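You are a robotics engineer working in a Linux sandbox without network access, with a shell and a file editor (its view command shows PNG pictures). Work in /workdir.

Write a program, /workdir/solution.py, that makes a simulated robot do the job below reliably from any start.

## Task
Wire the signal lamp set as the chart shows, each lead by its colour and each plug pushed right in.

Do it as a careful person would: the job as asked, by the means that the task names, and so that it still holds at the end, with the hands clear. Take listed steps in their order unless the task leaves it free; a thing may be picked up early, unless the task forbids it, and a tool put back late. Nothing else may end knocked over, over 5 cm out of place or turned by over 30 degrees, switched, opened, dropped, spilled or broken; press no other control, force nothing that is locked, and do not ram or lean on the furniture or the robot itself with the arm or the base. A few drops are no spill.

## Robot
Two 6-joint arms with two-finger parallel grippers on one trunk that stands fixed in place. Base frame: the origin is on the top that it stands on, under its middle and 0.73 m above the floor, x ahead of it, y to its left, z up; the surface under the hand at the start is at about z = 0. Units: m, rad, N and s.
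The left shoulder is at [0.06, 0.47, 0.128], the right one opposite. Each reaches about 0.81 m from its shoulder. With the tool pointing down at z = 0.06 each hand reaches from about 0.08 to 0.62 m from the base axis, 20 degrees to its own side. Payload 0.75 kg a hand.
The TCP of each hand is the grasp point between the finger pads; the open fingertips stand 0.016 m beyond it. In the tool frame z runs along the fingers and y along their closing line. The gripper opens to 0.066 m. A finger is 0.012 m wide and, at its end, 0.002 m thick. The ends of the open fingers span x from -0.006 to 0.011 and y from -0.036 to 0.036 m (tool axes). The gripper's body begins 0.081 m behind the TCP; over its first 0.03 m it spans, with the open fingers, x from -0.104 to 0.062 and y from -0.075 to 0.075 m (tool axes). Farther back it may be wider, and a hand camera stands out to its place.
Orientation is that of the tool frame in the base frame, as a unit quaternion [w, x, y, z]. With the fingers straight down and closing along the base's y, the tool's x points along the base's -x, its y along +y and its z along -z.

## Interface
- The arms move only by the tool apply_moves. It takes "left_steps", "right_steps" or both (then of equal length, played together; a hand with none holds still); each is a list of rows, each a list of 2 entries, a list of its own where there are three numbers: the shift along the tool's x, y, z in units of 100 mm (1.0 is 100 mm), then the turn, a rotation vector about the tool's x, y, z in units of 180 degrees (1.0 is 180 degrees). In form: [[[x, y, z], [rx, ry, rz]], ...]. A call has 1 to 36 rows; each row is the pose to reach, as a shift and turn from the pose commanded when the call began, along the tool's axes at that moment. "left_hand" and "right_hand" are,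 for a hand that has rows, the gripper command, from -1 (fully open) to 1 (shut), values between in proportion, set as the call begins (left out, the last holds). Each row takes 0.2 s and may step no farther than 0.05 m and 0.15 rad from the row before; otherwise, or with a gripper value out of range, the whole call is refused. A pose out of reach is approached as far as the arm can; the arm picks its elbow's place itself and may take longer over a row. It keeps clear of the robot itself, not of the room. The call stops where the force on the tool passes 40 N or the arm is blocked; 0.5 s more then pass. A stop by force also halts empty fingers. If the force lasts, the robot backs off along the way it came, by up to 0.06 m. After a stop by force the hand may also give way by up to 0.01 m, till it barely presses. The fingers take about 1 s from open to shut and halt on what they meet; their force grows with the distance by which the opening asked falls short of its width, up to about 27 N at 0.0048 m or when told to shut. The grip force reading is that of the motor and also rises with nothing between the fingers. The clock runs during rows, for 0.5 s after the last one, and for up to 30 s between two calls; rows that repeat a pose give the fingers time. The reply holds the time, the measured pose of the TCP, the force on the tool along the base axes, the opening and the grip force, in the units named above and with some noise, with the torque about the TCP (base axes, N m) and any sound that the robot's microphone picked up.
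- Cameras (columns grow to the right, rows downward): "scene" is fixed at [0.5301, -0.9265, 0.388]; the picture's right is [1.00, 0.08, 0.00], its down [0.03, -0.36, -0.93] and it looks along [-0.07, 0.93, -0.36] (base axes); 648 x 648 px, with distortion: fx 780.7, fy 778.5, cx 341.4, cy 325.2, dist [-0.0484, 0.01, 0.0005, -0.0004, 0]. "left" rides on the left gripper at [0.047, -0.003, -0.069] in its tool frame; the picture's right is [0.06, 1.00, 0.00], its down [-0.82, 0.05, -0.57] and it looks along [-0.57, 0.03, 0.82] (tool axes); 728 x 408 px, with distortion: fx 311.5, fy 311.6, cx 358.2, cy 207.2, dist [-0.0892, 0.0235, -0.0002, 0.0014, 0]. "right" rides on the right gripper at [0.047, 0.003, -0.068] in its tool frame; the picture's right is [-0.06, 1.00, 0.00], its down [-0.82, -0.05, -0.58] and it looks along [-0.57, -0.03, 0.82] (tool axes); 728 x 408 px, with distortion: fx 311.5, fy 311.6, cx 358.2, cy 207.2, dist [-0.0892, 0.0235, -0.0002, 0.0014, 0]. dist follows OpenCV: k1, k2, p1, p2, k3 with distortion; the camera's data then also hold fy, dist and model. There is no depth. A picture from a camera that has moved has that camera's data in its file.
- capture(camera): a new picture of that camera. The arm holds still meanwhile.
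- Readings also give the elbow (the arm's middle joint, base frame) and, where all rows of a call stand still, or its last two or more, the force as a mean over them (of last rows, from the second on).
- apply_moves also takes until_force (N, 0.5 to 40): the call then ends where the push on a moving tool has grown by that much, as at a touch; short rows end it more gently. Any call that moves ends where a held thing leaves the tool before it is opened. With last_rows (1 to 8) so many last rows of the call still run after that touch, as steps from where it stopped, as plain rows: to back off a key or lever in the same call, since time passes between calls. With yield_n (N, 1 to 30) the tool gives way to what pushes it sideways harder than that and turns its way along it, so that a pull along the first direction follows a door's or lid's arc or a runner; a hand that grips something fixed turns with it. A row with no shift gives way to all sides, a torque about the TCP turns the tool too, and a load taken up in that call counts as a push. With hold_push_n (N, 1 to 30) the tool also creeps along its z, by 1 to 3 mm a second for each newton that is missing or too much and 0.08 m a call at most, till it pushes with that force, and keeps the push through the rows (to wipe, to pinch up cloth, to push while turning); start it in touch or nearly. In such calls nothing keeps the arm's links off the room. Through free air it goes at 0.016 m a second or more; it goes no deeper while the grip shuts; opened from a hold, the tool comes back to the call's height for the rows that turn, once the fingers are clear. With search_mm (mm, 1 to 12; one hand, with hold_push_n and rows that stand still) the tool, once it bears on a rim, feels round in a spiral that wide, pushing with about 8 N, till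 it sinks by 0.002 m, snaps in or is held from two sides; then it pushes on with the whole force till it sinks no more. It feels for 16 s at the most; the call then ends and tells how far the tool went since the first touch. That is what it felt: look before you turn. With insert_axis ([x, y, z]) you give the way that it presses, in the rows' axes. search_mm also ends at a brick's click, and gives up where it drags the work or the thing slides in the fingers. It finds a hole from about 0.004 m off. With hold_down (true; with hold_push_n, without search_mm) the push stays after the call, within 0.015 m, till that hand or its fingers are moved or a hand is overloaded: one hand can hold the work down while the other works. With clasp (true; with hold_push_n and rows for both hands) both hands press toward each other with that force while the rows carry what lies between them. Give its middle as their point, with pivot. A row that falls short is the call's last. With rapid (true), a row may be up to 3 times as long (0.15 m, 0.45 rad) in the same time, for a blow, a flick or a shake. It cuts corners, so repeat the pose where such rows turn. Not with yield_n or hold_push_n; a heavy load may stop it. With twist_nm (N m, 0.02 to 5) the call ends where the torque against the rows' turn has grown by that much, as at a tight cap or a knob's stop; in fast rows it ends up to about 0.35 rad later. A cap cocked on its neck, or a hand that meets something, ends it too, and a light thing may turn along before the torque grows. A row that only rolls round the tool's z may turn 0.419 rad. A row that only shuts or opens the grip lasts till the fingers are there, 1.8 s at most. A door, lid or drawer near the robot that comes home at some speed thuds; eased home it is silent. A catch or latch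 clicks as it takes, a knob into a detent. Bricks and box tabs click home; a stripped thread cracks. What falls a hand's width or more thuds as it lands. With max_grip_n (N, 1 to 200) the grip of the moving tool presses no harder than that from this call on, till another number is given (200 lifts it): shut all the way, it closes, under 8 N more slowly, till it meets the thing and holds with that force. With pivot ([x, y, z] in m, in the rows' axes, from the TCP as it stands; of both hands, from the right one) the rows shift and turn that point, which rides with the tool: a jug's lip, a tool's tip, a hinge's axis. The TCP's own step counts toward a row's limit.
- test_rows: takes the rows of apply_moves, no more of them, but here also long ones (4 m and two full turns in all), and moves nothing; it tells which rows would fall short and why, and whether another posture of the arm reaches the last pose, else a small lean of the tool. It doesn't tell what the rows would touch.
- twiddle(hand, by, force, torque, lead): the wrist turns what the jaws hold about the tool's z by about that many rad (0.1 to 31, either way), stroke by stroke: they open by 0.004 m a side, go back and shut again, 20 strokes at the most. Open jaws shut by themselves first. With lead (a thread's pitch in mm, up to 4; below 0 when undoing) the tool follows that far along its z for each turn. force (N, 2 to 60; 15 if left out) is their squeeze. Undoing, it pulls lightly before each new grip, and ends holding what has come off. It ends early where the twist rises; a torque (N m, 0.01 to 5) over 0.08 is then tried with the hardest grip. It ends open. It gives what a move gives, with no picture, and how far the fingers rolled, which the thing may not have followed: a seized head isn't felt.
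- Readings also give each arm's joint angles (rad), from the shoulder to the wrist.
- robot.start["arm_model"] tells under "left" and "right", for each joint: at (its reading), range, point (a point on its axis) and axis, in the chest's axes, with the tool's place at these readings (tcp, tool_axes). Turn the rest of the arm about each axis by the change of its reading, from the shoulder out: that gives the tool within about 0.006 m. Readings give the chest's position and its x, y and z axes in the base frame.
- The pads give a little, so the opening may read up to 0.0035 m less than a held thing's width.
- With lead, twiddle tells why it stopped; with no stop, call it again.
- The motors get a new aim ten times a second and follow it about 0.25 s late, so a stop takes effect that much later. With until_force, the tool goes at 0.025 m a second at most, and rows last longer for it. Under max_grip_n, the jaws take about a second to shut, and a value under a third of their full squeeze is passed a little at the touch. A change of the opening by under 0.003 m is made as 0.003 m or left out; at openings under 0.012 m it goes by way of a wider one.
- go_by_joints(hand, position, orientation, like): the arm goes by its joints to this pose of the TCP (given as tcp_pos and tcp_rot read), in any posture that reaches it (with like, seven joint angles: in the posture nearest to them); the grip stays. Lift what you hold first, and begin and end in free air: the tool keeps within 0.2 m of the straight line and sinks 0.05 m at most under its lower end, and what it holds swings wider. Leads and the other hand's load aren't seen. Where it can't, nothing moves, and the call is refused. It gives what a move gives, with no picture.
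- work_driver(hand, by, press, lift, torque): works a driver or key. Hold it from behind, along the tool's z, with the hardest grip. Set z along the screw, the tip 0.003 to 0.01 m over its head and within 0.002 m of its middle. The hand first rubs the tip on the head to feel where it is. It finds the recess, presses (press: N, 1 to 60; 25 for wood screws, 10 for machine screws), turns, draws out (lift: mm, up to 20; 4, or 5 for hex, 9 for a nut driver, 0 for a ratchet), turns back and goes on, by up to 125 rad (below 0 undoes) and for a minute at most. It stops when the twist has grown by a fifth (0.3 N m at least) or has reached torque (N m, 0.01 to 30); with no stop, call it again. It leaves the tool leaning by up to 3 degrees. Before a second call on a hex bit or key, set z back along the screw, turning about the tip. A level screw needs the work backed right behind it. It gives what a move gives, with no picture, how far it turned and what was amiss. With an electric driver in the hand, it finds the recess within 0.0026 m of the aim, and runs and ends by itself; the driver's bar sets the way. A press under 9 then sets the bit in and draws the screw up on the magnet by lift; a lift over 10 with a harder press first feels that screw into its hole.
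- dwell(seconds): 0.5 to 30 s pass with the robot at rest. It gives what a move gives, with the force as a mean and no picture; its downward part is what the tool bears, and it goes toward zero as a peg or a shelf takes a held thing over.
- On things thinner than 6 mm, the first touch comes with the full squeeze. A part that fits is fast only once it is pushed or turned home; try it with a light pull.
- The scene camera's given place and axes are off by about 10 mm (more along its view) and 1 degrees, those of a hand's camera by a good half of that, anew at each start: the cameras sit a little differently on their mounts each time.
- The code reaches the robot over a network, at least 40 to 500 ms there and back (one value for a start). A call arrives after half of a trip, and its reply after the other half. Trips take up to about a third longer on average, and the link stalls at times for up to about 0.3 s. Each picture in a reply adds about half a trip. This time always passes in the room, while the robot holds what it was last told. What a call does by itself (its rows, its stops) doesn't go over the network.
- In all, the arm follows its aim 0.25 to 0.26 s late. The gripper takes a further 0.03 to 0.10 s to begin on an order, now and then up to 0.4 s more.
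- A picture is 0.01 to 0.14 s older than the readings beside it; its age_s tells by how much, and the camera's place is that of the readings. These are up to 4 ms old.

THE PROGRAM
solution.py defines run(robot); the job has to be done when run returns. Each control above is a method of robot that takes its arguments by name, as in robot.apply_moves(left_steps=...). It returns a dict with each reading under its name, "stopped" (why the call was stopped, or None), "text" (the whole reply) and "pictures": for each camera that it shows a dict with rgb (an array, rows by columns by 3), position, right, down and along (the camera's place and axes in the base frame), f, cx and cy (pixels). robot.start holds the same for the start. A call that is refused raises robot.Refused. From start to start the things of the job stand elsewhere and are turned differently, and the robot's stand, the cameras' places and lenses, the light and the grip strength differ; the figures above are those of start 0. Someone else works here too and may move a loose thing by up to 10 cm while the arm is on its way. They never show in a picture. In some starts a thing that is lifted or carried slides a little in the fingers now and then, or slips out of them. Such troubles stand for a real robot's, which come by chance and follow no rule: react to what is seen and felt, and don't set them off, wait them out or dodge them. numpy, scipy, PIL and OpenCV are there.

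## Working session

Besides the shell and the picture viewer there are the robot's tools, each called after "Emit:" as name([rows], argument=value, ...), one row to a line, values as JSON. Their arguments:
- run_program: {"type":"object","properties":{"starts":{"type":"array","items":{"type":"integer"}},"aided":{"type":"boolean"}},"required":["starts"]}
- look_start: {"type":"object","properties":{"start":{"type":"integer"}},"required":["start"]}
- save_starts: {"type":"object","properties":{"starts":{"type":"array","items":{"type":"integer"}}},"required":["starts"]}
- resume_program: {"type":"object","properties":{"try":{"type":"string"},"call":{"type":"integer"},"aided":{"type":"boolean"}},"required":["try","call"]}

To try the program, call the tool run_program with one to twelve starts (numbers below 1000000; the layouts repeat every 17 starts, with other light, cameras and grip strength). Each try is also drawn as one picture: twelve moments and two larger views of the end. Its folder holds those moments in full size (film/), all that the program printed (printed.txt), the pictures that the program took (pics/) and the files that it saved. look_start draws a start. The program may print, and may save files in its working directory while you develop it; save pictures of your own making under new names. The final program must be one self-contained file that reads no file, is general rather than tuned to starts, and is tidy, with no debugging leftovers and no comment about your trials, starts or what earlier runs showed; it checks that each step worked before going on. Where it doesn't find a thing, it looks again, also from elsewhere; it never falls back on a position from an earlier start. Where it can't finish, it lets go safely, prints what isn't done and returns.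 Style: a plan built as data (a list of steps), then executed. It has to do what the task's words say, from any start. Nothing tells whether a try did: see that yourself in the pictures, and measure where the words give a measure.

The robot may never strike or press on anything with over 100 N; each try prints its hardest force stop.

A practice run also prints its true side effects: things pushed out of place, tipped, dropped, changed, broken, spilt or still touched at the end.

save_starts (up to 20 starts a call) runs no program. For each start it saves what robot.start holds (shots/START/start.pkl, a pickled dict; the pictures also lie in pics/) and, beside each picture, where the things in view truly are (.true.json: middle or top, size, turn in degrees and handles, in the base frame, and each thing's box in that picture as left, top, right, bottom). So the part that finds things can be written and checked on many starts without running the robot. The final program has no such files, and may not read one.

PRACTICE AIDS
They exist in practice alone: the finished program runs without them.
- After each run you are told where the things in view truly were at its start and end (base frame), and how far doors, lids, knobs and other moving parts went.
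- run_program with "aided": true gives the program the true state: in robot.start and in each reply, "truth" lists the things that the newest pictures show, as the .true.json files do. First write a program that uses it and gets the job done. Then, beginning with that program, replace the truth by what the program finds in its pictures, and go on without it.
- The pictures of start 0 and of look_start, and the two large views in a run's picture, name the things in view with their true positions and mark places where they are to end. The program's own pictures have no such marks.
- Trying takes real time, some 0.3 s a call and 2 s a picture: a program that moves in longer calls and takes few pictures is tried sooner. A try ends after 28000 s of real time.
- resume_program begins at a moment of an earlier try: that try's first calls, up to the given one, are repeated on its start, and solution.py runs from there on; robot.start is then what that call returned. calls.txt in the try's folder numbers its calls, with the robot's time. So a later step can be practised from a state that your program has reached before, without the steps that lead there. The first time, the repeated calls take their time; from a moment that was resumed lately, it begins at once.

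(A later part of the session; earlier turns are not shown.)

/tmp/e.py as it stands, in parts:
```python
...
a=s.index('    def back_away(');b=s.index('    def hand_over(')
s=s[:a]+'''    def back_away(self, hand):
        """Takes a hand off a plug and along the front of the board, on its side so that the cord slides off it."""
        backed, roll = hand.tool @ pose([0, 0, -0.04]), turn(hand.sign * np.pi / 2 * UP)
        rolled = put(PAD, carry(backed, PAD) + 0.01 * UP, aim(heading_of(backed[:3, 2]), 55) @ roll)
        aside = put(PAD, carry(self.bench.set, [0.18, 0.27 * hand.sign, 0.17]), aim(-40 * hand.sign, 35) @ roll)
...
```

Emit:
run_program(starts=[245,246,247,248,249,250,251,252,253,254,255,256])

```text
start 245: the program ran to its end; ended at 915 s after 497 calls; force stops 0; side effects: none; picture: runs/063_start245/film.png
truly, at the start (base frame, m): red lead middle [0.477, -0.214, 0.012]; red plug middle [0.595, -0.222, 0.015], turned 100.0 degrees; red plug middle [0.585, -0.167, 0.015], turned 100.0 degrees; yellow lead middle [0.388, 0.42, 0.012]; yellow plug middle [0.506, 0.412, 0.015], turned 100.0 degrees; yellow plug middle [0.497, 0.467, 0.015], turned 100.0 degrees; blue lead middle [0.52, -0.318, 0.012]; blue plug middle [0.638, -0.326, 0.015], turned 100.0 degrees; blue plug middle [0.628, -0.271, 0.015], turned 100.0 degrees; black lead middle [0.382, 0.307, 0.012]; black plug middle [0.5, 0.299, 0.015], turned 100.0 degrees; black plug middle [0.491, 0.354, 0.015], turned 100.0 degrees; wiring chart middle [0.164, 0.09, 0.133], turned 102.0 degrees; signal lamp set middle [0.423, 0.046, 0.049], turned 100.0 degrees; signal project board middle [0.507, 0.06, 0.005], turned 100.0 degrees
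truly, at the end (base frame, m): red lead middle [0.486, 0.089, 0.052]; red plug middle [0.452, 0.175, 0.049], turned -94.0 degrees; red plug middle [0.477, 0.029, 0.049], turned -15.0 degrees; yellow lead middle [0.489, 0.139, 0.06]; yellow plug middle [0.468, 0.078, 0.049], turned -132.0 degrees; yellow plug middle [0.444, 0.222, 0.049], turned -19.0 degrees; blue lead middle [0.48, 0.01, 0.069]; blue plug middle [0.46, 0.126, 0.049], turned -104.0 degrees; blue plug middle [0.501, -0.115, 0.049], turned -21.0 degrees; black lead middle [0.428, -0.066, 0.101]; black plug middle [0.485, -0.018, 0.049], turned 179.0 degrees; black plug middle [0.493, -0.067, 0.049], turned -173.0 degrees; signal lamp set middle [0.423, 0.045, 0.049], turned 100.0 degrees; signal project board middle [0.507, 0.06, 0.005], turned 100.0 degrees; wiring chart middle [0.164, 0.09, 0.133], turned 102.0 degrees
All plugs are in and have snapped home.

start 246: the program ran to its end; ended at 1057 s after 469 calls; force stops 0; side effects: none; picture: runs/063_start246/film.png
truly, at the start (base frame, m): red lead middle [0.374, -0.273, 0.012]; red plug middle [0.481, -0.324, 0.015], turned 78.0 degrees; red plug middle [0.493, -0.269, 0.015], turned 78.0 degrees; yellow lead middle [0.527, 0.349, 0.012]; yellow plug middle [0.634, 0.298, 0.015], turned 78.0 degrees; yellow plug middle [0.646, 0.352, 0.015], turned 78.0 degrees; blue lead middle [0.376, -0.385, 0.012]; blue plug middle [0.482, -0.437, 0.015], turned 78.0 degrees; blue plug middle [0.494, -0.382, 0.015], turned 78.0 degrees; black lead middle [0.48, 0.247, 0.012]; black plug middle [0.587, 0.195, 0.015], turned 78.0 degrees; black plug middle [0.598, 0.25, 0.015], turned 78.0 degrees; signal lamp set middle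 [0.421, -0.012, 0.049], turned 78.0 degrees; wiring chart middle [0.178, 0.059, 0.133], turned 79.0 degrees; signal project board middle [0.504, -0.03, 0.005], turned 78.0 degrees
truly, at the end (base frame, m): red lead middle [0.503, 0.031, 0.052]; red plug middle [0.495, 0.098, 0.049], turned -133.0 degrees; red plug middle [0.465, -0.047, 0.049], turned -36.0 degrees; yellow lead middle [0.516, 0.048, 0.058]; yellow plug middle [0.475, 0.002, 0.049], turned -153.0 degrees; yellow plug middle [0.505, 0.145, 0.049], turned -45.0 degrees; blue lead middle [0.462, -0.068, 0.075]; blue plug middle [0.485, 0.049, 0.049], turned -123.0 degrees; blue plug middle [0.434, -0.189, 0.049], turned -25.0 degrees; black lead middle [0.421, -0.082, 0.14]; black plug middle [0.455, -0.094, 0.049], turned 154.0 degrees; black plug middle [0.444, -0.142, 0.049], turned 133.0 degrees
All plugs are in and have snapped home.

start 247: the program ran to its end; ended at 968 s after 446 calls; force stops 0; side effects: none; picture: runs/063_start247/film.png
truly, at the start (base frame, m): red lead middle [0.436, -0.248, 0.012]; red plug middle [0.551, -0.276, 0.015], turned 90.0 degrees; red plug middle [0.551, -0.22, 0.015], turned 90.0 degrees; yellow lead middle [0.455, 0.392, 0.012]; yellow plug middle [0.57, 0.364, 0.015], turned 90.0 degrees; yellow plug middle [0.57, 0.42, 0.015], turned 90.0 degrees; blue lead middle [0.461, -0.358, 0.012]; blue plug middle [0.576, -0.386, 0.015], turned 90.0 degrees; blue plug middle [0.576, -0.33, 0.015], turned 90.0 degrees; black lead middle [0.43, 0.282, 0.012]; black plug middle [0.545, 0.254, 0.015], turned 90.0 degrees; black plug middle [0.545, 0.31, 0.015], turned 90.0 degrees; wiring chart middle [0.168, -0.083, 0.133],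 turned 91.0 degrees; signal lamp set middle [0.427, 0.017, 0.049], turned 90.0 degrees; signal project board middle [0.512, 0.017, 0.005], turned 90.0 degrees
truly, at the end (base frame, m): red lead middle [0.495, 0.04, 0.052]; red plug middle [0.476, 0.14, 0.049], turned -104.0 degrees; red plug middle [0.477, -0.008, 0.049], turned -22.0 degrees; yellow lead middle [0.506, 0.098, 0.06]; yellow plug middle [0.476, 0.042, 0.049], turned -143.0 degrees; yellow plug middle [0.476, 0.188, 0.049], turned -34.0 degrees; blue lead middle [0.493, -0.04, 0.061]; blue plug middle [0.477, 0.09, 0.049], turned -111.0 degrees; blue plug middle [0.477, -0.154, 0.049], turned -28.0 degrees; black lead middle [0.417, -0.088, 0.12]; black plug middle [0.476, -0.056, 0.049], turned 164.0 degrees; black plug middle [0.477, -0.106, 0.049], turned 114.0 degrees; wiring chart middle [0.168, -0.083, 0.133], turned 91.0 degrees
All plugs are in and have snapped home.

start 248: the program ran to its end; ended at 898 s after 473 calls; force stops 0; side effects: none; picture: runs/063_start248/film.png
truly, at the start (base frame, m): red lead middle [0.46, -0.314, 0.012]; red plug middle [0.575, -0.341, 0.015], turned 90.0 degrees; red plug middle [0.575, -0.285, 0.015], turned 90.0 degrees; yellow lead middle [0.476, 0.326, 0.012]; yellow plug middle [0.591, 0.299, 0.015], turned 90.0 degrees; yellow plug middle [0.591, 0.355, 0.015], turned 90.0 degrees; blue lead middle [0.486, -0.424, 0.012]; blue plug middle [0.601, -0.451, 0.015], turned 90.0 degrees; blue plug middle [0.601, -0.395, 0.015], turned 90.0 degrees; black lead middle [0.452, 0.216, 0.012]; black plug middle [0.567, 0.189, 0.015], turned 90.0 degrees; black plug middle [0.567, 0.245, 0.015], turned 90.0 degrees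; wiring chart middle [0.179, -0.038, 0.133], turned 87.0 degrees; signal lamp set middle [0.45, -0.049, 0.049], turned 90.0 degrees; signal project board middle [0.535, -0.048, 0.005], turned 90.0 degrees
truly, at the end (base frame, m): red lead middle [0.514, -0.032, 0.057]; red plug middle [0.503, 0.073, 0.049], turned -88.0 degrees; red plug middle [0.502, -0.075, 0.049], turned -24.0 degrees; yellow lead middle [0.537, 0.044, 0.056]; yellow plug middle [0.502, -0.025, 0.05], turned -137.0 degrees; yellow plug middle [0.503, 0.121, 0.049], turned -58.0 degrees; blue lead middle [0.519, -0.099, 0.063]; blue plug middle [0.502, 0.023, 0.049], turned -123.0 degrees; blue plug middle [0.501, -0.221, 0.049], turned -29.0 degrees; black lead middle [0.522, -0.097, 0.064]; black plug middle [0.502, -0.123, 0.049], turned 147.0 degrees; black plug middle [0.501, -0.173, 0.049], turned 99.0 degrees; signal lamp set middle [0.452, -0.05, 0.049], turned 90.0 degrees; signal project board middle [0.535, -0.048, 0.005], turned 90.0 degrees
All plugs are in and have snapped home.

start 249: the program ran to its end; ended at 871 s after 424 calls; force stops 0; side effects: none; picture: runs/063_start249/film.png
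truly, at the start (base frame, m): red lead middle [0.43, -0.221, 0.012]; red plug middle [0.54, -0.262, 0.015], turned 83.0 degrees; red plug middle [0.547, -0.206, 0.015], turned 83.0 degrees; yellow lead middle [0.523, 0.413, 0.012]; yellow plug middle [0.634, 0.372, 0.015], turned 83.0 degrees; yellow plug middle [0.641, 0.427, 0.015], turned 83.0 degrees; blue lead middle [0.442, -0.333, 0.012]; blue plug middle [0.553, -0.374, 0.015], turned 83.0 degrees; blue plug middle [0.559, -0.318, 0.015], turned 83.0 degrees; black lead middle [0.486, 0.306, 0.012]; black plug middle [0.597, 0.265, 0.015], turned 83.0 degrees; black plug middle [0.603, 0.321, 0.015], turned 83.0 degrees; wiring chart middle [0.207, -0.027, 0.133], turned 82.0 degrees; signal lamp set middle [0.452, 0.043, 0.049], turned 83.0 degrees; signal project board middle [0.536, 0.034, 0.005], turned 83.0 degrees
truly, at the end (base frame, m): red lead middle [0.468, 0.124, 0.084]; red plug middle [0.515, 0.16, 0.049], turned -176.0 degrees; red plug middle [0.498, 0.013, 0.049], turned -33.0 degrees; yellow lead middle [0.537, 0.112, 0.059]; yellow plug middle [0.503, 0.063, 0.049], turned -145.0 degrees; yellow plug middle [0.52, 0.208, 0.049], turned -44.0 degrees; blue lead middle [0.504, -0.007, 0.061]; blue plug middle [0.509, 0.11, 0.049], turned -114.0 degrees; blue plug middle [0.481, -0.132, 0.049], turned -31.0 degrees; black lead middle [0.43, -0.043, 0.116]; black plug middle [0.492, -0.035, 0.049], turned 160.0 degrees; black plug middle [0.487, -0.084, 0.049], turned 103.0 degrees; signal lamp set middle [0.451, 0.044, 0.049], turned 84.0 degrees
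All plugs are in and have snapped home.

start 250: the program ran to its end; ended at 920 s after 417 calls; force stops 0; side effects: none; picture: runs/063_start250/film.png
truly, at the start (base frame, m): red lead middle [0.389, -0.29, 0.012]; red plug middle [0.499, -0.334, 0.015], turned 82.0 degrees; red plug middle [0.506, -0.279, 0.015], turned 82.0 degrees; yellow lead middle [0.497, 0.341, 0.012]; yellow plug middle [0.607, 0.297, 0.015], turned 82.0 degrees; yellow plug middle [0.615, 0.352, 0.015], turned 82.0 degrees; blue lead middle [0.398, -0.403, 0.012]; blue plug middle [0.508, -0.447, 0.015], turned 82.0 degrees; blue plug middle [0.516, -0.391, 0.015], turned 82.0 degrees; black lead middle [0.457, 0.235, 0.012]; black plug middle [0.567, 0.191, 0.015], turned 82.0 degrees; black plug middle [0.575, 0.247, 0.015], turned 82.0 degrees; wiring chart middle [0.188, 0.08, 0.133], turned 79.0 degrees; signal lamp set middle [0.417, -0.027, 0.049], turned 82.0 degrees; signal project board middle [0.501, -0.039, 0.005], turned 82.0 degrees
truly, at the end (base frame, m): red lead middle [0.5, 0.031, 0.055]; red plug middle [0.484, 0.088, 0.049], turned -145.0 degrees; red plug middle [0.463, -0.058, 0.049], turned -27.0 degrees; yellow lead middle [0.447, 0.078, 0.084]; yellow plug middle [0.47, -0.009, 0.049], turned 105.0 degrees; yellow plug middle [0.49, 0.136, 0.049], turned -133.0 degrees; blue lead middle [0.462, -0.073, 0.074]; blue plug middle [0.476, 0.039, 0.049], turned -125.0 degrees; blue plug middle [0.443, -0.203, 0.049], turned -31.0 degrees; black lead middle [0.416, -0.106, 0.141]; black plug middle [0.456, -0.106, 0.049], turned 148.0 degrees; black plug middle [0.449, -0.156, 0.049], turned 104.0 degrees; wiring chart middle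 [0.188, 0.08, 0.133], turned 79.0 degrees; signal lamp set middle [0.417, -0.027, 0.049], turned 82.0 degrees; signal project board middle [0.501, -0.039, 0.005], turned 82.0 degrees
All plugs are in and have snapped home.

start 251: the program ran to its end; ended at 944 s after 491 calls; force stops 0; side effects: none; picture: runs/063_start251/film.png
truly, at the start (base frame, m): red lead middle [0.474, -0.243, 0.012]; red plug middle [0.59, -0.261, 0.015], turned 95.0 degrees; red plug middle [0.586, -0.205, 0.015], turned 95.0 degrees; yellow lead middle [0.438, 0.396, 0.012]; yellow plug middle [0.555, 0.378, 0.015], turned 95.0 degrees; yellow plug middle [0.55, 0.434, 0.015], turned 95.0 degrees; blue lead middle [0.508, -0.35, 0.012]; blue plug middle [0.625, -0.368, 0.015], turned 95.0 degrees; blue plug middle [0.62, -0.313, 0.015], turned 95.0 degrees; black lead middle [0.423, 0.285, 0.012]; black plug middle [0.54, 0.267, 0.015], turned 95.0 degrees; black plug middle [0.535, 0.322, 0.015], turned 95.0 degrees; wiring chart middle [0.173, -0.033, 0.133], turned 98.0 degrees; signal lamp set middle [0.442, 0.02, 0.049], turned 95.0 degrees; signal project board middle [0.527, 0.028, 0.005], turned 95.0 degrees
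truly, at the end (base frame, m): red lead middle [0.494, 0.055, 0.063]; red plug middle [0.48, 0.148, 0.049], turned -73.0 degrees; red plug middle [0.494, 0.0, 0.049], turned 9.0 degrees; yellow lead middle [0.52, 0.111, 0.059]; yellow plug middle [0.489, 0.05, 0.049], turned -131.0 degrees; yellow plug middle [0.476, 0.195, 0.049], turned -4.0 degrees; blue lead middle [0.508, -0.011, 0.063]; blue plug middle [0.484, 0.098, 0.049], turned -105.0 degrees; blue plug middle [0.507, -0.145, 0.049], turned -23.0 degrees; black lead middle [0.44, -0.067, 0.12]; black plug middle [0.498, -0.048, 0.049], turned 171.0 degrees; black plug middle [0.502, -0.097, 0.049], turned 119.0 degrees; signal lamp set middle [0.442, 0.021, 0.049], turned 95.0 degrees
All plugs are in and have snapped home.

start 252: the program ran to its end; ended at 871 s after 449 calls; force stops 0; side effects: none; picture: runs/063_start252/film.png
truly, at the start (base frame, m): red lead middle [0.427, -0.287, 0.012]; red plug middle [0.54, -0.321, 0.015], turned 87.0 degrees; red plug middle [0.543, -0.265, 0.015], turned 87.0 degrees; yellow lead middle [0.48, 0.351, 0.012]; yellow plug middle [0.594, 0.317, 0.015], turned 87.0 degrees; yellow plug middle [0.597, 0.373, 0.015], turned 87.0 degrees; blue lead middle [0.445, -0.398, 0.012]; blue plug middle [0.559, -0.432, 0.015], turned 87.0 degrees; blue plug middle [0.562, -0.376, 0.015], turned 87.0 degrees; black lead middle [0.45, 0.242, 0.012]; black plug middle [0.563, 0.208, 0.015], turned 87.0 degrees; black plug middle [0.566, 0.264, 0.015], turned 87.0 degrees; wiring chart middle [0.189, -0.049, 0.133], turned 89.0 degrees; signal lamp set middle [0.432, -0.022, 0.049], turned 87.0 degrees; signal project board middle [0.517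, -0.027, 0.005], turned 87.0 degrees
truly, at the end (base frame, m): red lead middle [0.509, 0.045, 0.052]; red plug middle [0.488, 0.098, 0.049], turned -141.0 degrees; red plug middle [0.48, -0.05, 0.049], turned -22.0 degrees; yellow lead middle [0.514, 0.054, 0.061]; yellow plug middle [0.483, 0.0, 0.049], turned -141.0 degrees; yellow plug middle [0.491, 0.146, 0.049], turned -36.0 degrees; blue lead middle [0.482, -0.071, 0.074]; blue plug middle [0.486, 0.048, 0.049], turned -110.0 degrees; blue plug middle [0.472, -0.196, 0.049], turned -30.0 degrees; black lead middle [0.415, -0.116, 0.12]; black plug middle [0.477, -0.098, 0.049], turned 161.0 degrees; black plug middle [0.474, -0.148, 0.049], turned 160.0 degrees; signal lamp set middle [0.431, -0.022, 0.049], turned 87.0 degrees
All plugs are in and have snapped home.

start 253: the program ran to its end; ended at 796 s after 422 calls; force stops 0; side effects: none; picture: runs/063_start253/film.png
truly, at the start (base frame, m): red lead middle [0.417, -0.329, 0.012]; red plug middle [0.531, -0.359, 0.015], turned 89.0 degrees; red plug middle [0.532, -0.304, 0.015], turned 89.0 degrees; yellow lead middle [0.453, 0.311, 0.012]; yellow plug middle [0.567, 0.28, 0.015], turned 89.0 degrees; yellow plug middle [0.568, 0.336, 0.015], turned 89.0 degrees; blue lead middle [0.438, -0.439, 0.012]; blue plug middle [0.553, -0.47, 0.015], turned 89.0 degrees; blue plug middle [0.554, -0.414, 0.015], turned 89.0 degrees; black lead middle [0.425, 0.201, 0.012]; black plug middle [0.539, 0.17, 0.015], turned 89.0 degrees; black plug middle [0.541, 0.226, 0.015], turned 89.0 degrees; wiring chart middle [0.17, 0.049, 0.133], turned 91.0 degrees; signal lamp set middle [0.415, -0.063, 0.049], turned 89.0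 degrees; signal project board middle [0.5, -0.066, 0.005], turned 89.0 degrees
truly, at the end (base frame, m): red lead middle [0.486, 0.006, 0.052]; red plug middle [0.468, 0.058, 0.049], turned -134.0 degrees; red plug middle [0.464, -0.09, 0.049], turned -21.0 degrees; yellow lead middle [0.495, 0.017, 0.062]; yellow plug middle [0.465, -0.04, 0.049], turned -116.0 degrees; yellow plug middle [0.469, 0.106, 0.049], turned -29.0 degrees; blue lead middle [0.469, -0.088, 0.073]; blue plug middle [0.466, 0.008, 0.049], turned 111.0 degrees; blue plug middle [0.46, -0.236, 0.049], turned -30.0 degrees; black lead middle [0.481, -0.12, 0.058]; black plug middle [0.462, -0.138, 0.049], turned 166.0 degrees; black plug middle [0.461, -0.188, 0.049], turned 116.0 degrees; signal lamp set middle [0.414, -0.064, 0.049], turned 89.0 degrees; signal project board middle [0.5, -0.066, 0.005], turned 89.0 degrees
All plugs are in and have snapped home.

start 254: the program ran to its end; ended at 895 s after 420 calls; force stops 0; side effects: none; picture: runs/063_start254/film.png
truly, at the start (base frame, m): red lead middle [0.431, -0.283, 0.012]; red plug middle [0.547, -0.303, 0.015], turned 94.0 degrees; red plug middle [0.543, -0.247, 0.015], turned 94.0 degrees; yellow lead middle [0.405, 0.357, 0.012]; yellow plug middle [0.522, 0.337, 0.015], turned 94.0 degrees; yellow plug middle [0.518, 0.393, 0.015], turned 94.0 degrees; blue lead middle [0.463, -0.391, 0.012]; blue plug middle [0.58, -0.411, 0.015], turned 94.0 degrees; blue plug middle [0.576, -0.355, 0.015], turned 94.0 degrees; black lead middle [0.388, 0.245, 0.012]; black plug middle [0.505, 0.225, 0.015], turned 94.0 degrees; black plug middle [0.501, 0.281, 0.015], turned 94.0 degrees; wiring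 chart middle [0.18, 0.005, 0.133], turned 95.0 degrees; signal lamp set middle [0.403, -0.019, 0.049], turned 94.0 degrees; signal project board middle [0.488, -0.013, 0.005], turned 94.0 degrees
truly, at the end (base frame, m): red lead middle [0.404, 0.056, 0.075]; red plug middle [0.444, 0.107, 0.049], turned -129.0 degrees; red plug middle [0.455, -0.041, 0.049], turned -18.0 degrees; yellow lead middle [0.477, 0.071, 0.062]; yellow plug middle [0.451, 0.009, 0.049], turned -135.0 degrees; yellow plug middle [0.441, 0.155, 0.049], turned -24.0 degrees; blue lead middle [0.47, -0.059, 0.069]; blue plug middle [0.448, 0.057, 0.049], turned -59.0 degrees; blue plug middle [0.465, -0.186, 0.049], turned -24.0 degrees; black lead middle [0.477, -0.071, 0.061]; black plug middle [0.458, -0.089, 0.049], turned 169.0 degrees; black plug middle [0.461, -0.138, 0.049], turned -150.0 degrees; signal lamp set middle [0.403, -0.019, 0.049], turned 94.0 degrees
All plugs are in and have snapped home.

start 255: the program ran to its end; ended at 881 s after 464 calls; force stops 0; side effects: none; picture: runs/063_start255/film.png
truly, at the start (base frame, m): red lead middle [0.368, -0.309, 0.012]; red plug middle [0.477, -0.355, 0.015], turned 81.0 degrees; red plug middle [0.486, -0.3, 0.015], turned 81.0 degrees; yellow lead middle [0.492, 0.32, 0.012]; yellow plug middle [0.601, 0.273, 0.015], turned 81.0 degrees; yellow plug middle [0.61, 0.329, 0.015], turned 81.0 degrees; blue lead middle [0.375, -0.421, 0.012]; blue plug middle [0.484, -0.468, 0.015], turned 81.0 degrees; blue plug middle [0.493, -0.412, 0.015], turned 81.0 degrees; black lead middle [0.449, 0.215, 0.012]; black plug middle [0.558, 0.169, 0.015], turned 81.0 degrees; black plug middle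 [0.567, 0.224, 0.015], turned 81.0 degrees; wiring chart middle [0.16, -0.028, 0.133], turned 81.0 degrees; signal lamp set middle [0.403, -0.046, 0.049], turned 81.0 degrees; signal project board middle [0.487, -0.06, 0.005], turned 81.0 degrees
truly, at the end (base frame, m): red lead middle [0.478, 0.007, 0.055]; red plug middle [0.471, 0.068, 0.049], turned -140.0 degrees; red plug middle [0.447, -0.078, 0.049], turned -21.0 degrees; yellow lead middle [0.491, 0.03, 0.068]; yellow plug middle [0.455, -0.029, 0.049], turned -150.0 degrees; yellow plug middle [0.479, 0.115, 0.049], turned -90.0 degrees; blue lead middle [0.451, -0.08, 0.068]; blue plug middle [0.463, 0.018, 0.049], turned 109.0 degrees; blue plug middle [0.424, -0.223, 0.049], turned -33.0 degrees; black lead middle [0.455, -0.095, 0.084]; black plug middle [0.439, -0.126, 0.049], turned 155.0 degrees; black plug middle [0.431, -0.175, 0.049], turned 140.0 degrees; signal lamp set middle [0.402, -0.046, 0.049], turned 81.0 degrees; signal project board middle [0.486, -0.06, 0.005], turned 81.0 degrees
All plugs are in and have snapped home.

start 256: the program ran to its end; ended at 928 s after 444 calls; force stops 0; side effects: none; picture: runs/063_start256/film.png
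truly, at the start (base frame, m): red lead middle [0.382, -0.283, 0.012]; red plug middle [0.493, -0.322, 0.015], turned 84.0 degrees; red plug middle [0.499, -0.267, 0.015], turned 84.0 degrees; yellow lead middle [0.468, 0.352, 0.012]; yellow plug middle [0.579, 0.312, 0.015], turned 84.0 degrees; yellow plug middle [0.585, 0.368, 0.015], turned 84.0 degrees; blue lead middle [0.395, -0.395, 0.012]; blue plug middle [0.507, -0.434, 0.015], turned 84.0 degrees; blue plug middle [0.512, -0.379, 0.015], turned 84.0 degrees; black lead middle [0.432, 0.245, 0.012]; black plug middle [0.543, 0.205, 0.015], turned 84.0 degrees; black plug middle [0.549, 0.261, 0.015], turned 84.0 degrees; wiring chart middle [0.158, -0.084, 0.133], turned 86.0 degrees; signal lamp set middle [0.401, -0.018, 0.049], turned 84.0 degrees; signal project board middle [0.485, -0.027, 0.005], turned 84.0 degrees
truly, at the end (base frame, m): red lead middle [0.472, 0.007, 0.052]; red plug middle [0.463, 0.099, 0.049], turned -142.0 degrees; red plug middle [0.447, -0.048, 0.049], turned -29.0 degrees; yellow lead middle [0.488, 0.054, 0.06]; yellow plug middle [0.453, 0.001, 0.049], turned -141.0 degrees; yellow plug middle [0.468, 0.147, 0.049], turned -39.0 degrees; blue lead middle [0.456, -0.065, 0.069]; blue plug middle [0.457, 0.049, 0.049], turned -127.0 degrees; blue plug middle [0.432, -0.194, 0.049], turned -35.0 degrees; black lead middle [0.461, -0.076, 0.065]; black plug middle [0.442, -0.096, 0.049], turned 161.0 degrees; black plug middle [0.437, -0.146, 0.049], turned 155.0 degrees; signal lamp set middle [0.4, -0.018, 0.049], turned 84.0 degrees; wiring chart middle [0.158, -0.084, 0.133], turned 86.0 degrees; signal project board middle [0.485, -0.027, 0.005], turned 84.0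 degrees
All plugs are in and have snapped home.
```

```bash
cd /workdir; ls runs/063_start248 runs/063_start248/film; ls runs/063_start248/pics | wc -l; cat raw.py; grep -n -i snap runs/063_start248/calls.txt | cut -c1-200
```

```text
runs/063_start248:
calls.txt
film
film.png
pics
printed.txt
solution.py

runs/063_start248/film:
00_0s.png
01_60s.png
02_106s.png
03_142s.png
04_216s.png
05_314s.png
06_449s.png
07_525s.png
08_624s.png
09_675s.png
10_791s.png
11_898s.png
226
# raw.py RUN:start n n ... [x0.6] [c] : pictures of a final-build run (c = crop middle)
from dev import *
d=sorted(glob.glob(f'runs/{sys.argv[1].replace(":","_start")}'))[0];ims=[];sc=[float(i[1:]) for i in sys.argv[2:] if i[0]=='x']
for n in sys.argv[2:]:
    if n.isdigit():
        im=cv2.imread(glob.glob(f'{d}/pics/{int(n):03d}_*.png')[0])[:,:,::-1].copy()
        if im.shape[0]>500: im=cv2.resize(im,(408,408),interpolation=cv2.INTER_AREA)
        elif 'c' in sys.argv: im=im[:300,200:520].copy()
        cv2.putText(im,n,(5,im.shape[0]-8),0,.7,(0,255,0),2);ims.append(im)
sheet(ims,cols=4 if 'c' in sys.argv else 3,scale=sc[0] if sc else .6)
```

View /workdir/runs/063_start248/film.png

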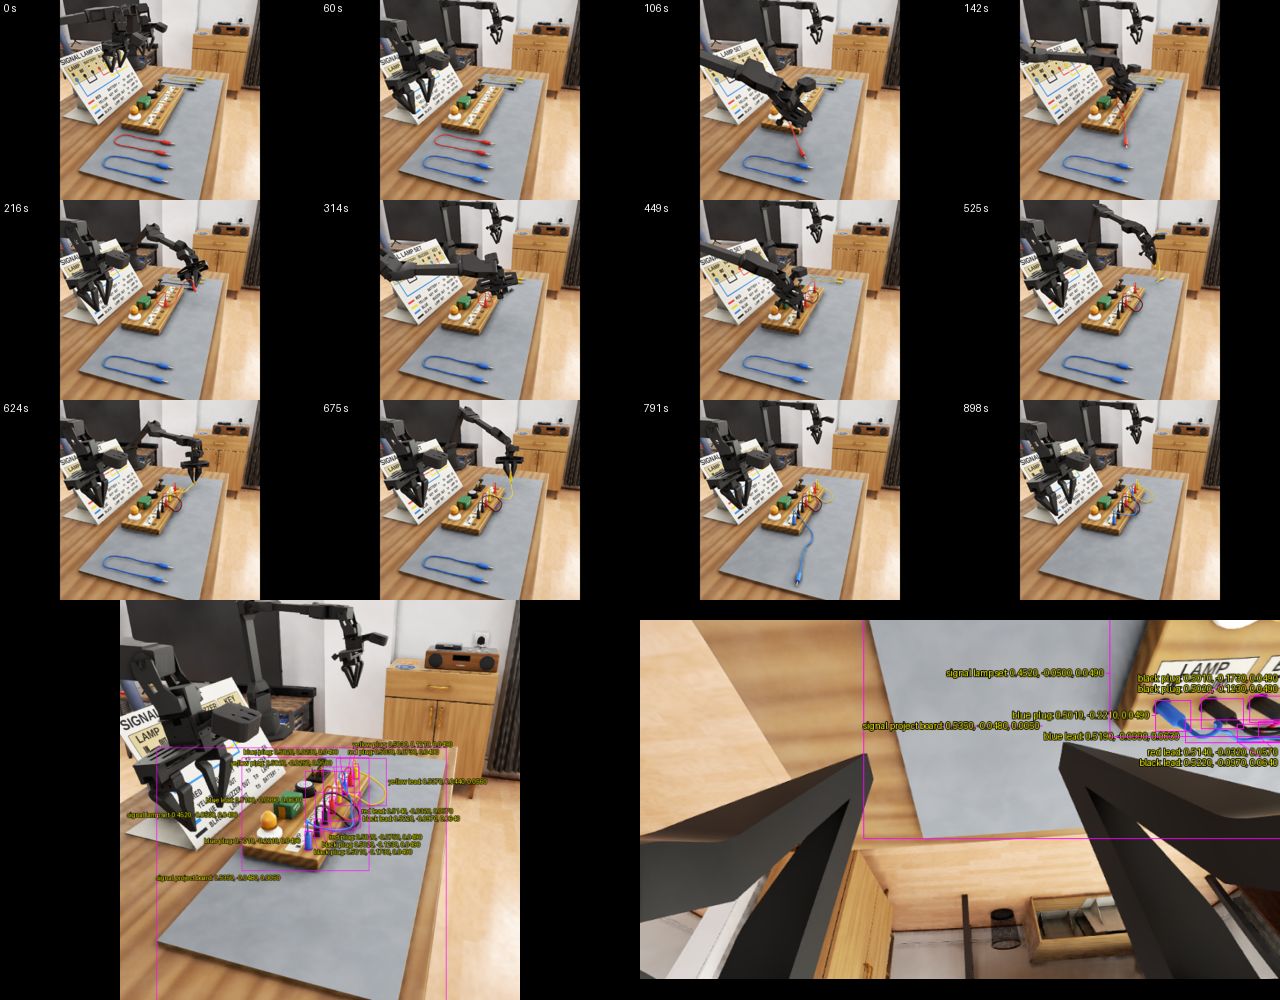

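```bash
cd /workdir && ls runs/063_start248/pics | grep png | tr '\n' ' ' | sed 's/\.png//g'
```

```text
000_left 000_right 000_scene 001_left 002_right 007_left 010_left 013_left 015_left 019_right 022_right 024_right 029_left 032_scene 035_right 039_right 048_right 056_right 061_right 064_scene 068_right 070_right 074_right 076_right 082_right 105_scene 107_right 110_right 117_right 120_right 123_left 131_left 132_scene 135_left 137_left 144_left 162_scene 164_left 168_left 175_left 178_left 180_right 188_right 189_scene 192_right 194_right 201_right 211_scene 213_left 215_left 223_left 225_left 227_right 235_right 238_scene 240_right 243_right 245_right 253_right 272_scene 274_right 277_scene 280_left 283_left 291_left 297_left 301_left 304_scene 307_left 309_left 312_left 314_left 317_left 319_left 323_left 325_left 332_left 350_scene 352_left 354_left 361_left 368_scene 370_left 372_left 379_left 387_left 391_left 392_scene 395_left 397_left 402_left 412_scene 414_right 417_right 424_right 431_right 435_right 437_scene 440_right 442_right 447_right 463_scene 465_right 467_right 474_right 476_right 478_left 487_left 488_scene 491_left 493_left 500_left 519_right 
```

```bash
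cd /workdir && python raw.py 063:248 307 309 312 314 317 319 323 325 332 352 491 519 x0.6
```

```text
(no output)
```

View /workdir/v/a.png

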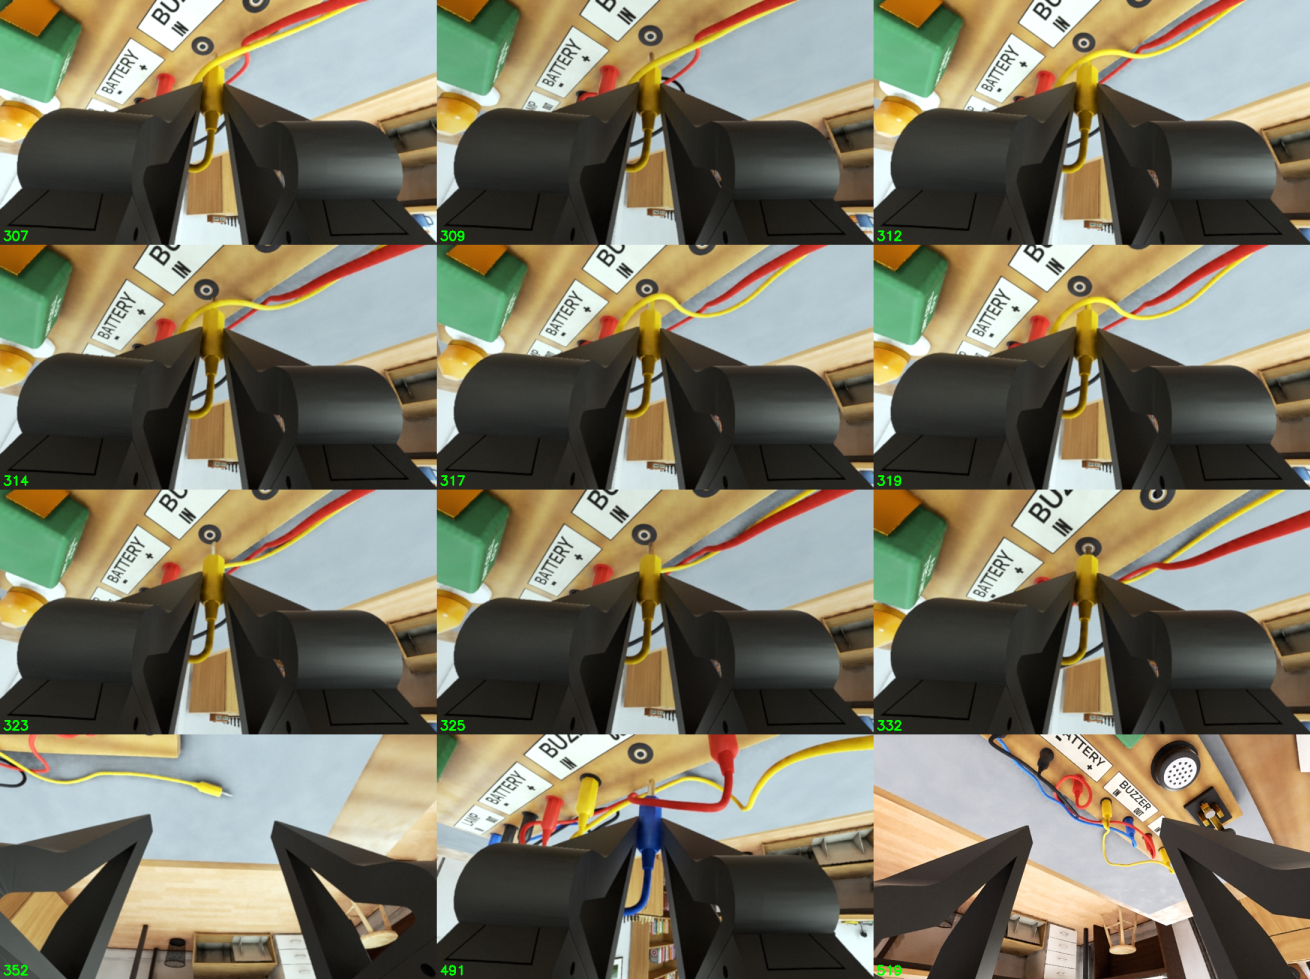

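```bash
cd /workdir && python - <<'E'
import cv2,numpy as np
ims=[cv2.resize(cv2.imread(f'runs/063_start248/pics/{n}_left.png')[20:200,100:340],None,fx=2.5,fy=2.5,interpolation=cv2.INTER_CUBIC) for n in (491,500)]
cv2.imwrite('v/a.png',np.hstack(ims))
E
sed -n '332,352p' runs/063_start248/calls.txt | cut -c1-160
```

```text
332 649.5 s apply_moves
333 650.7 s apply_moves
334 651.6 s apply_moves
335 653.2 s apply_moves
336 653.2 s capture
337 661.4 s apply_moves
338 662.8 s apply_moves
339 664.5 s apply_moves
340 666.7 s apply_moves
341 668.9 s apply_moves
342 670.7 s apply_moves
343 670.7 s capture
344 672.7 s apply_moves
345 673.5 s apply_moves
346 674.9 s apply_moves
347 674.9 s capture
348 675.3 s capture
349 678.0 s apply_moves
350 680.5 s apply_moves
351 680.6 s capture
352 682.0 s apply_moves
```

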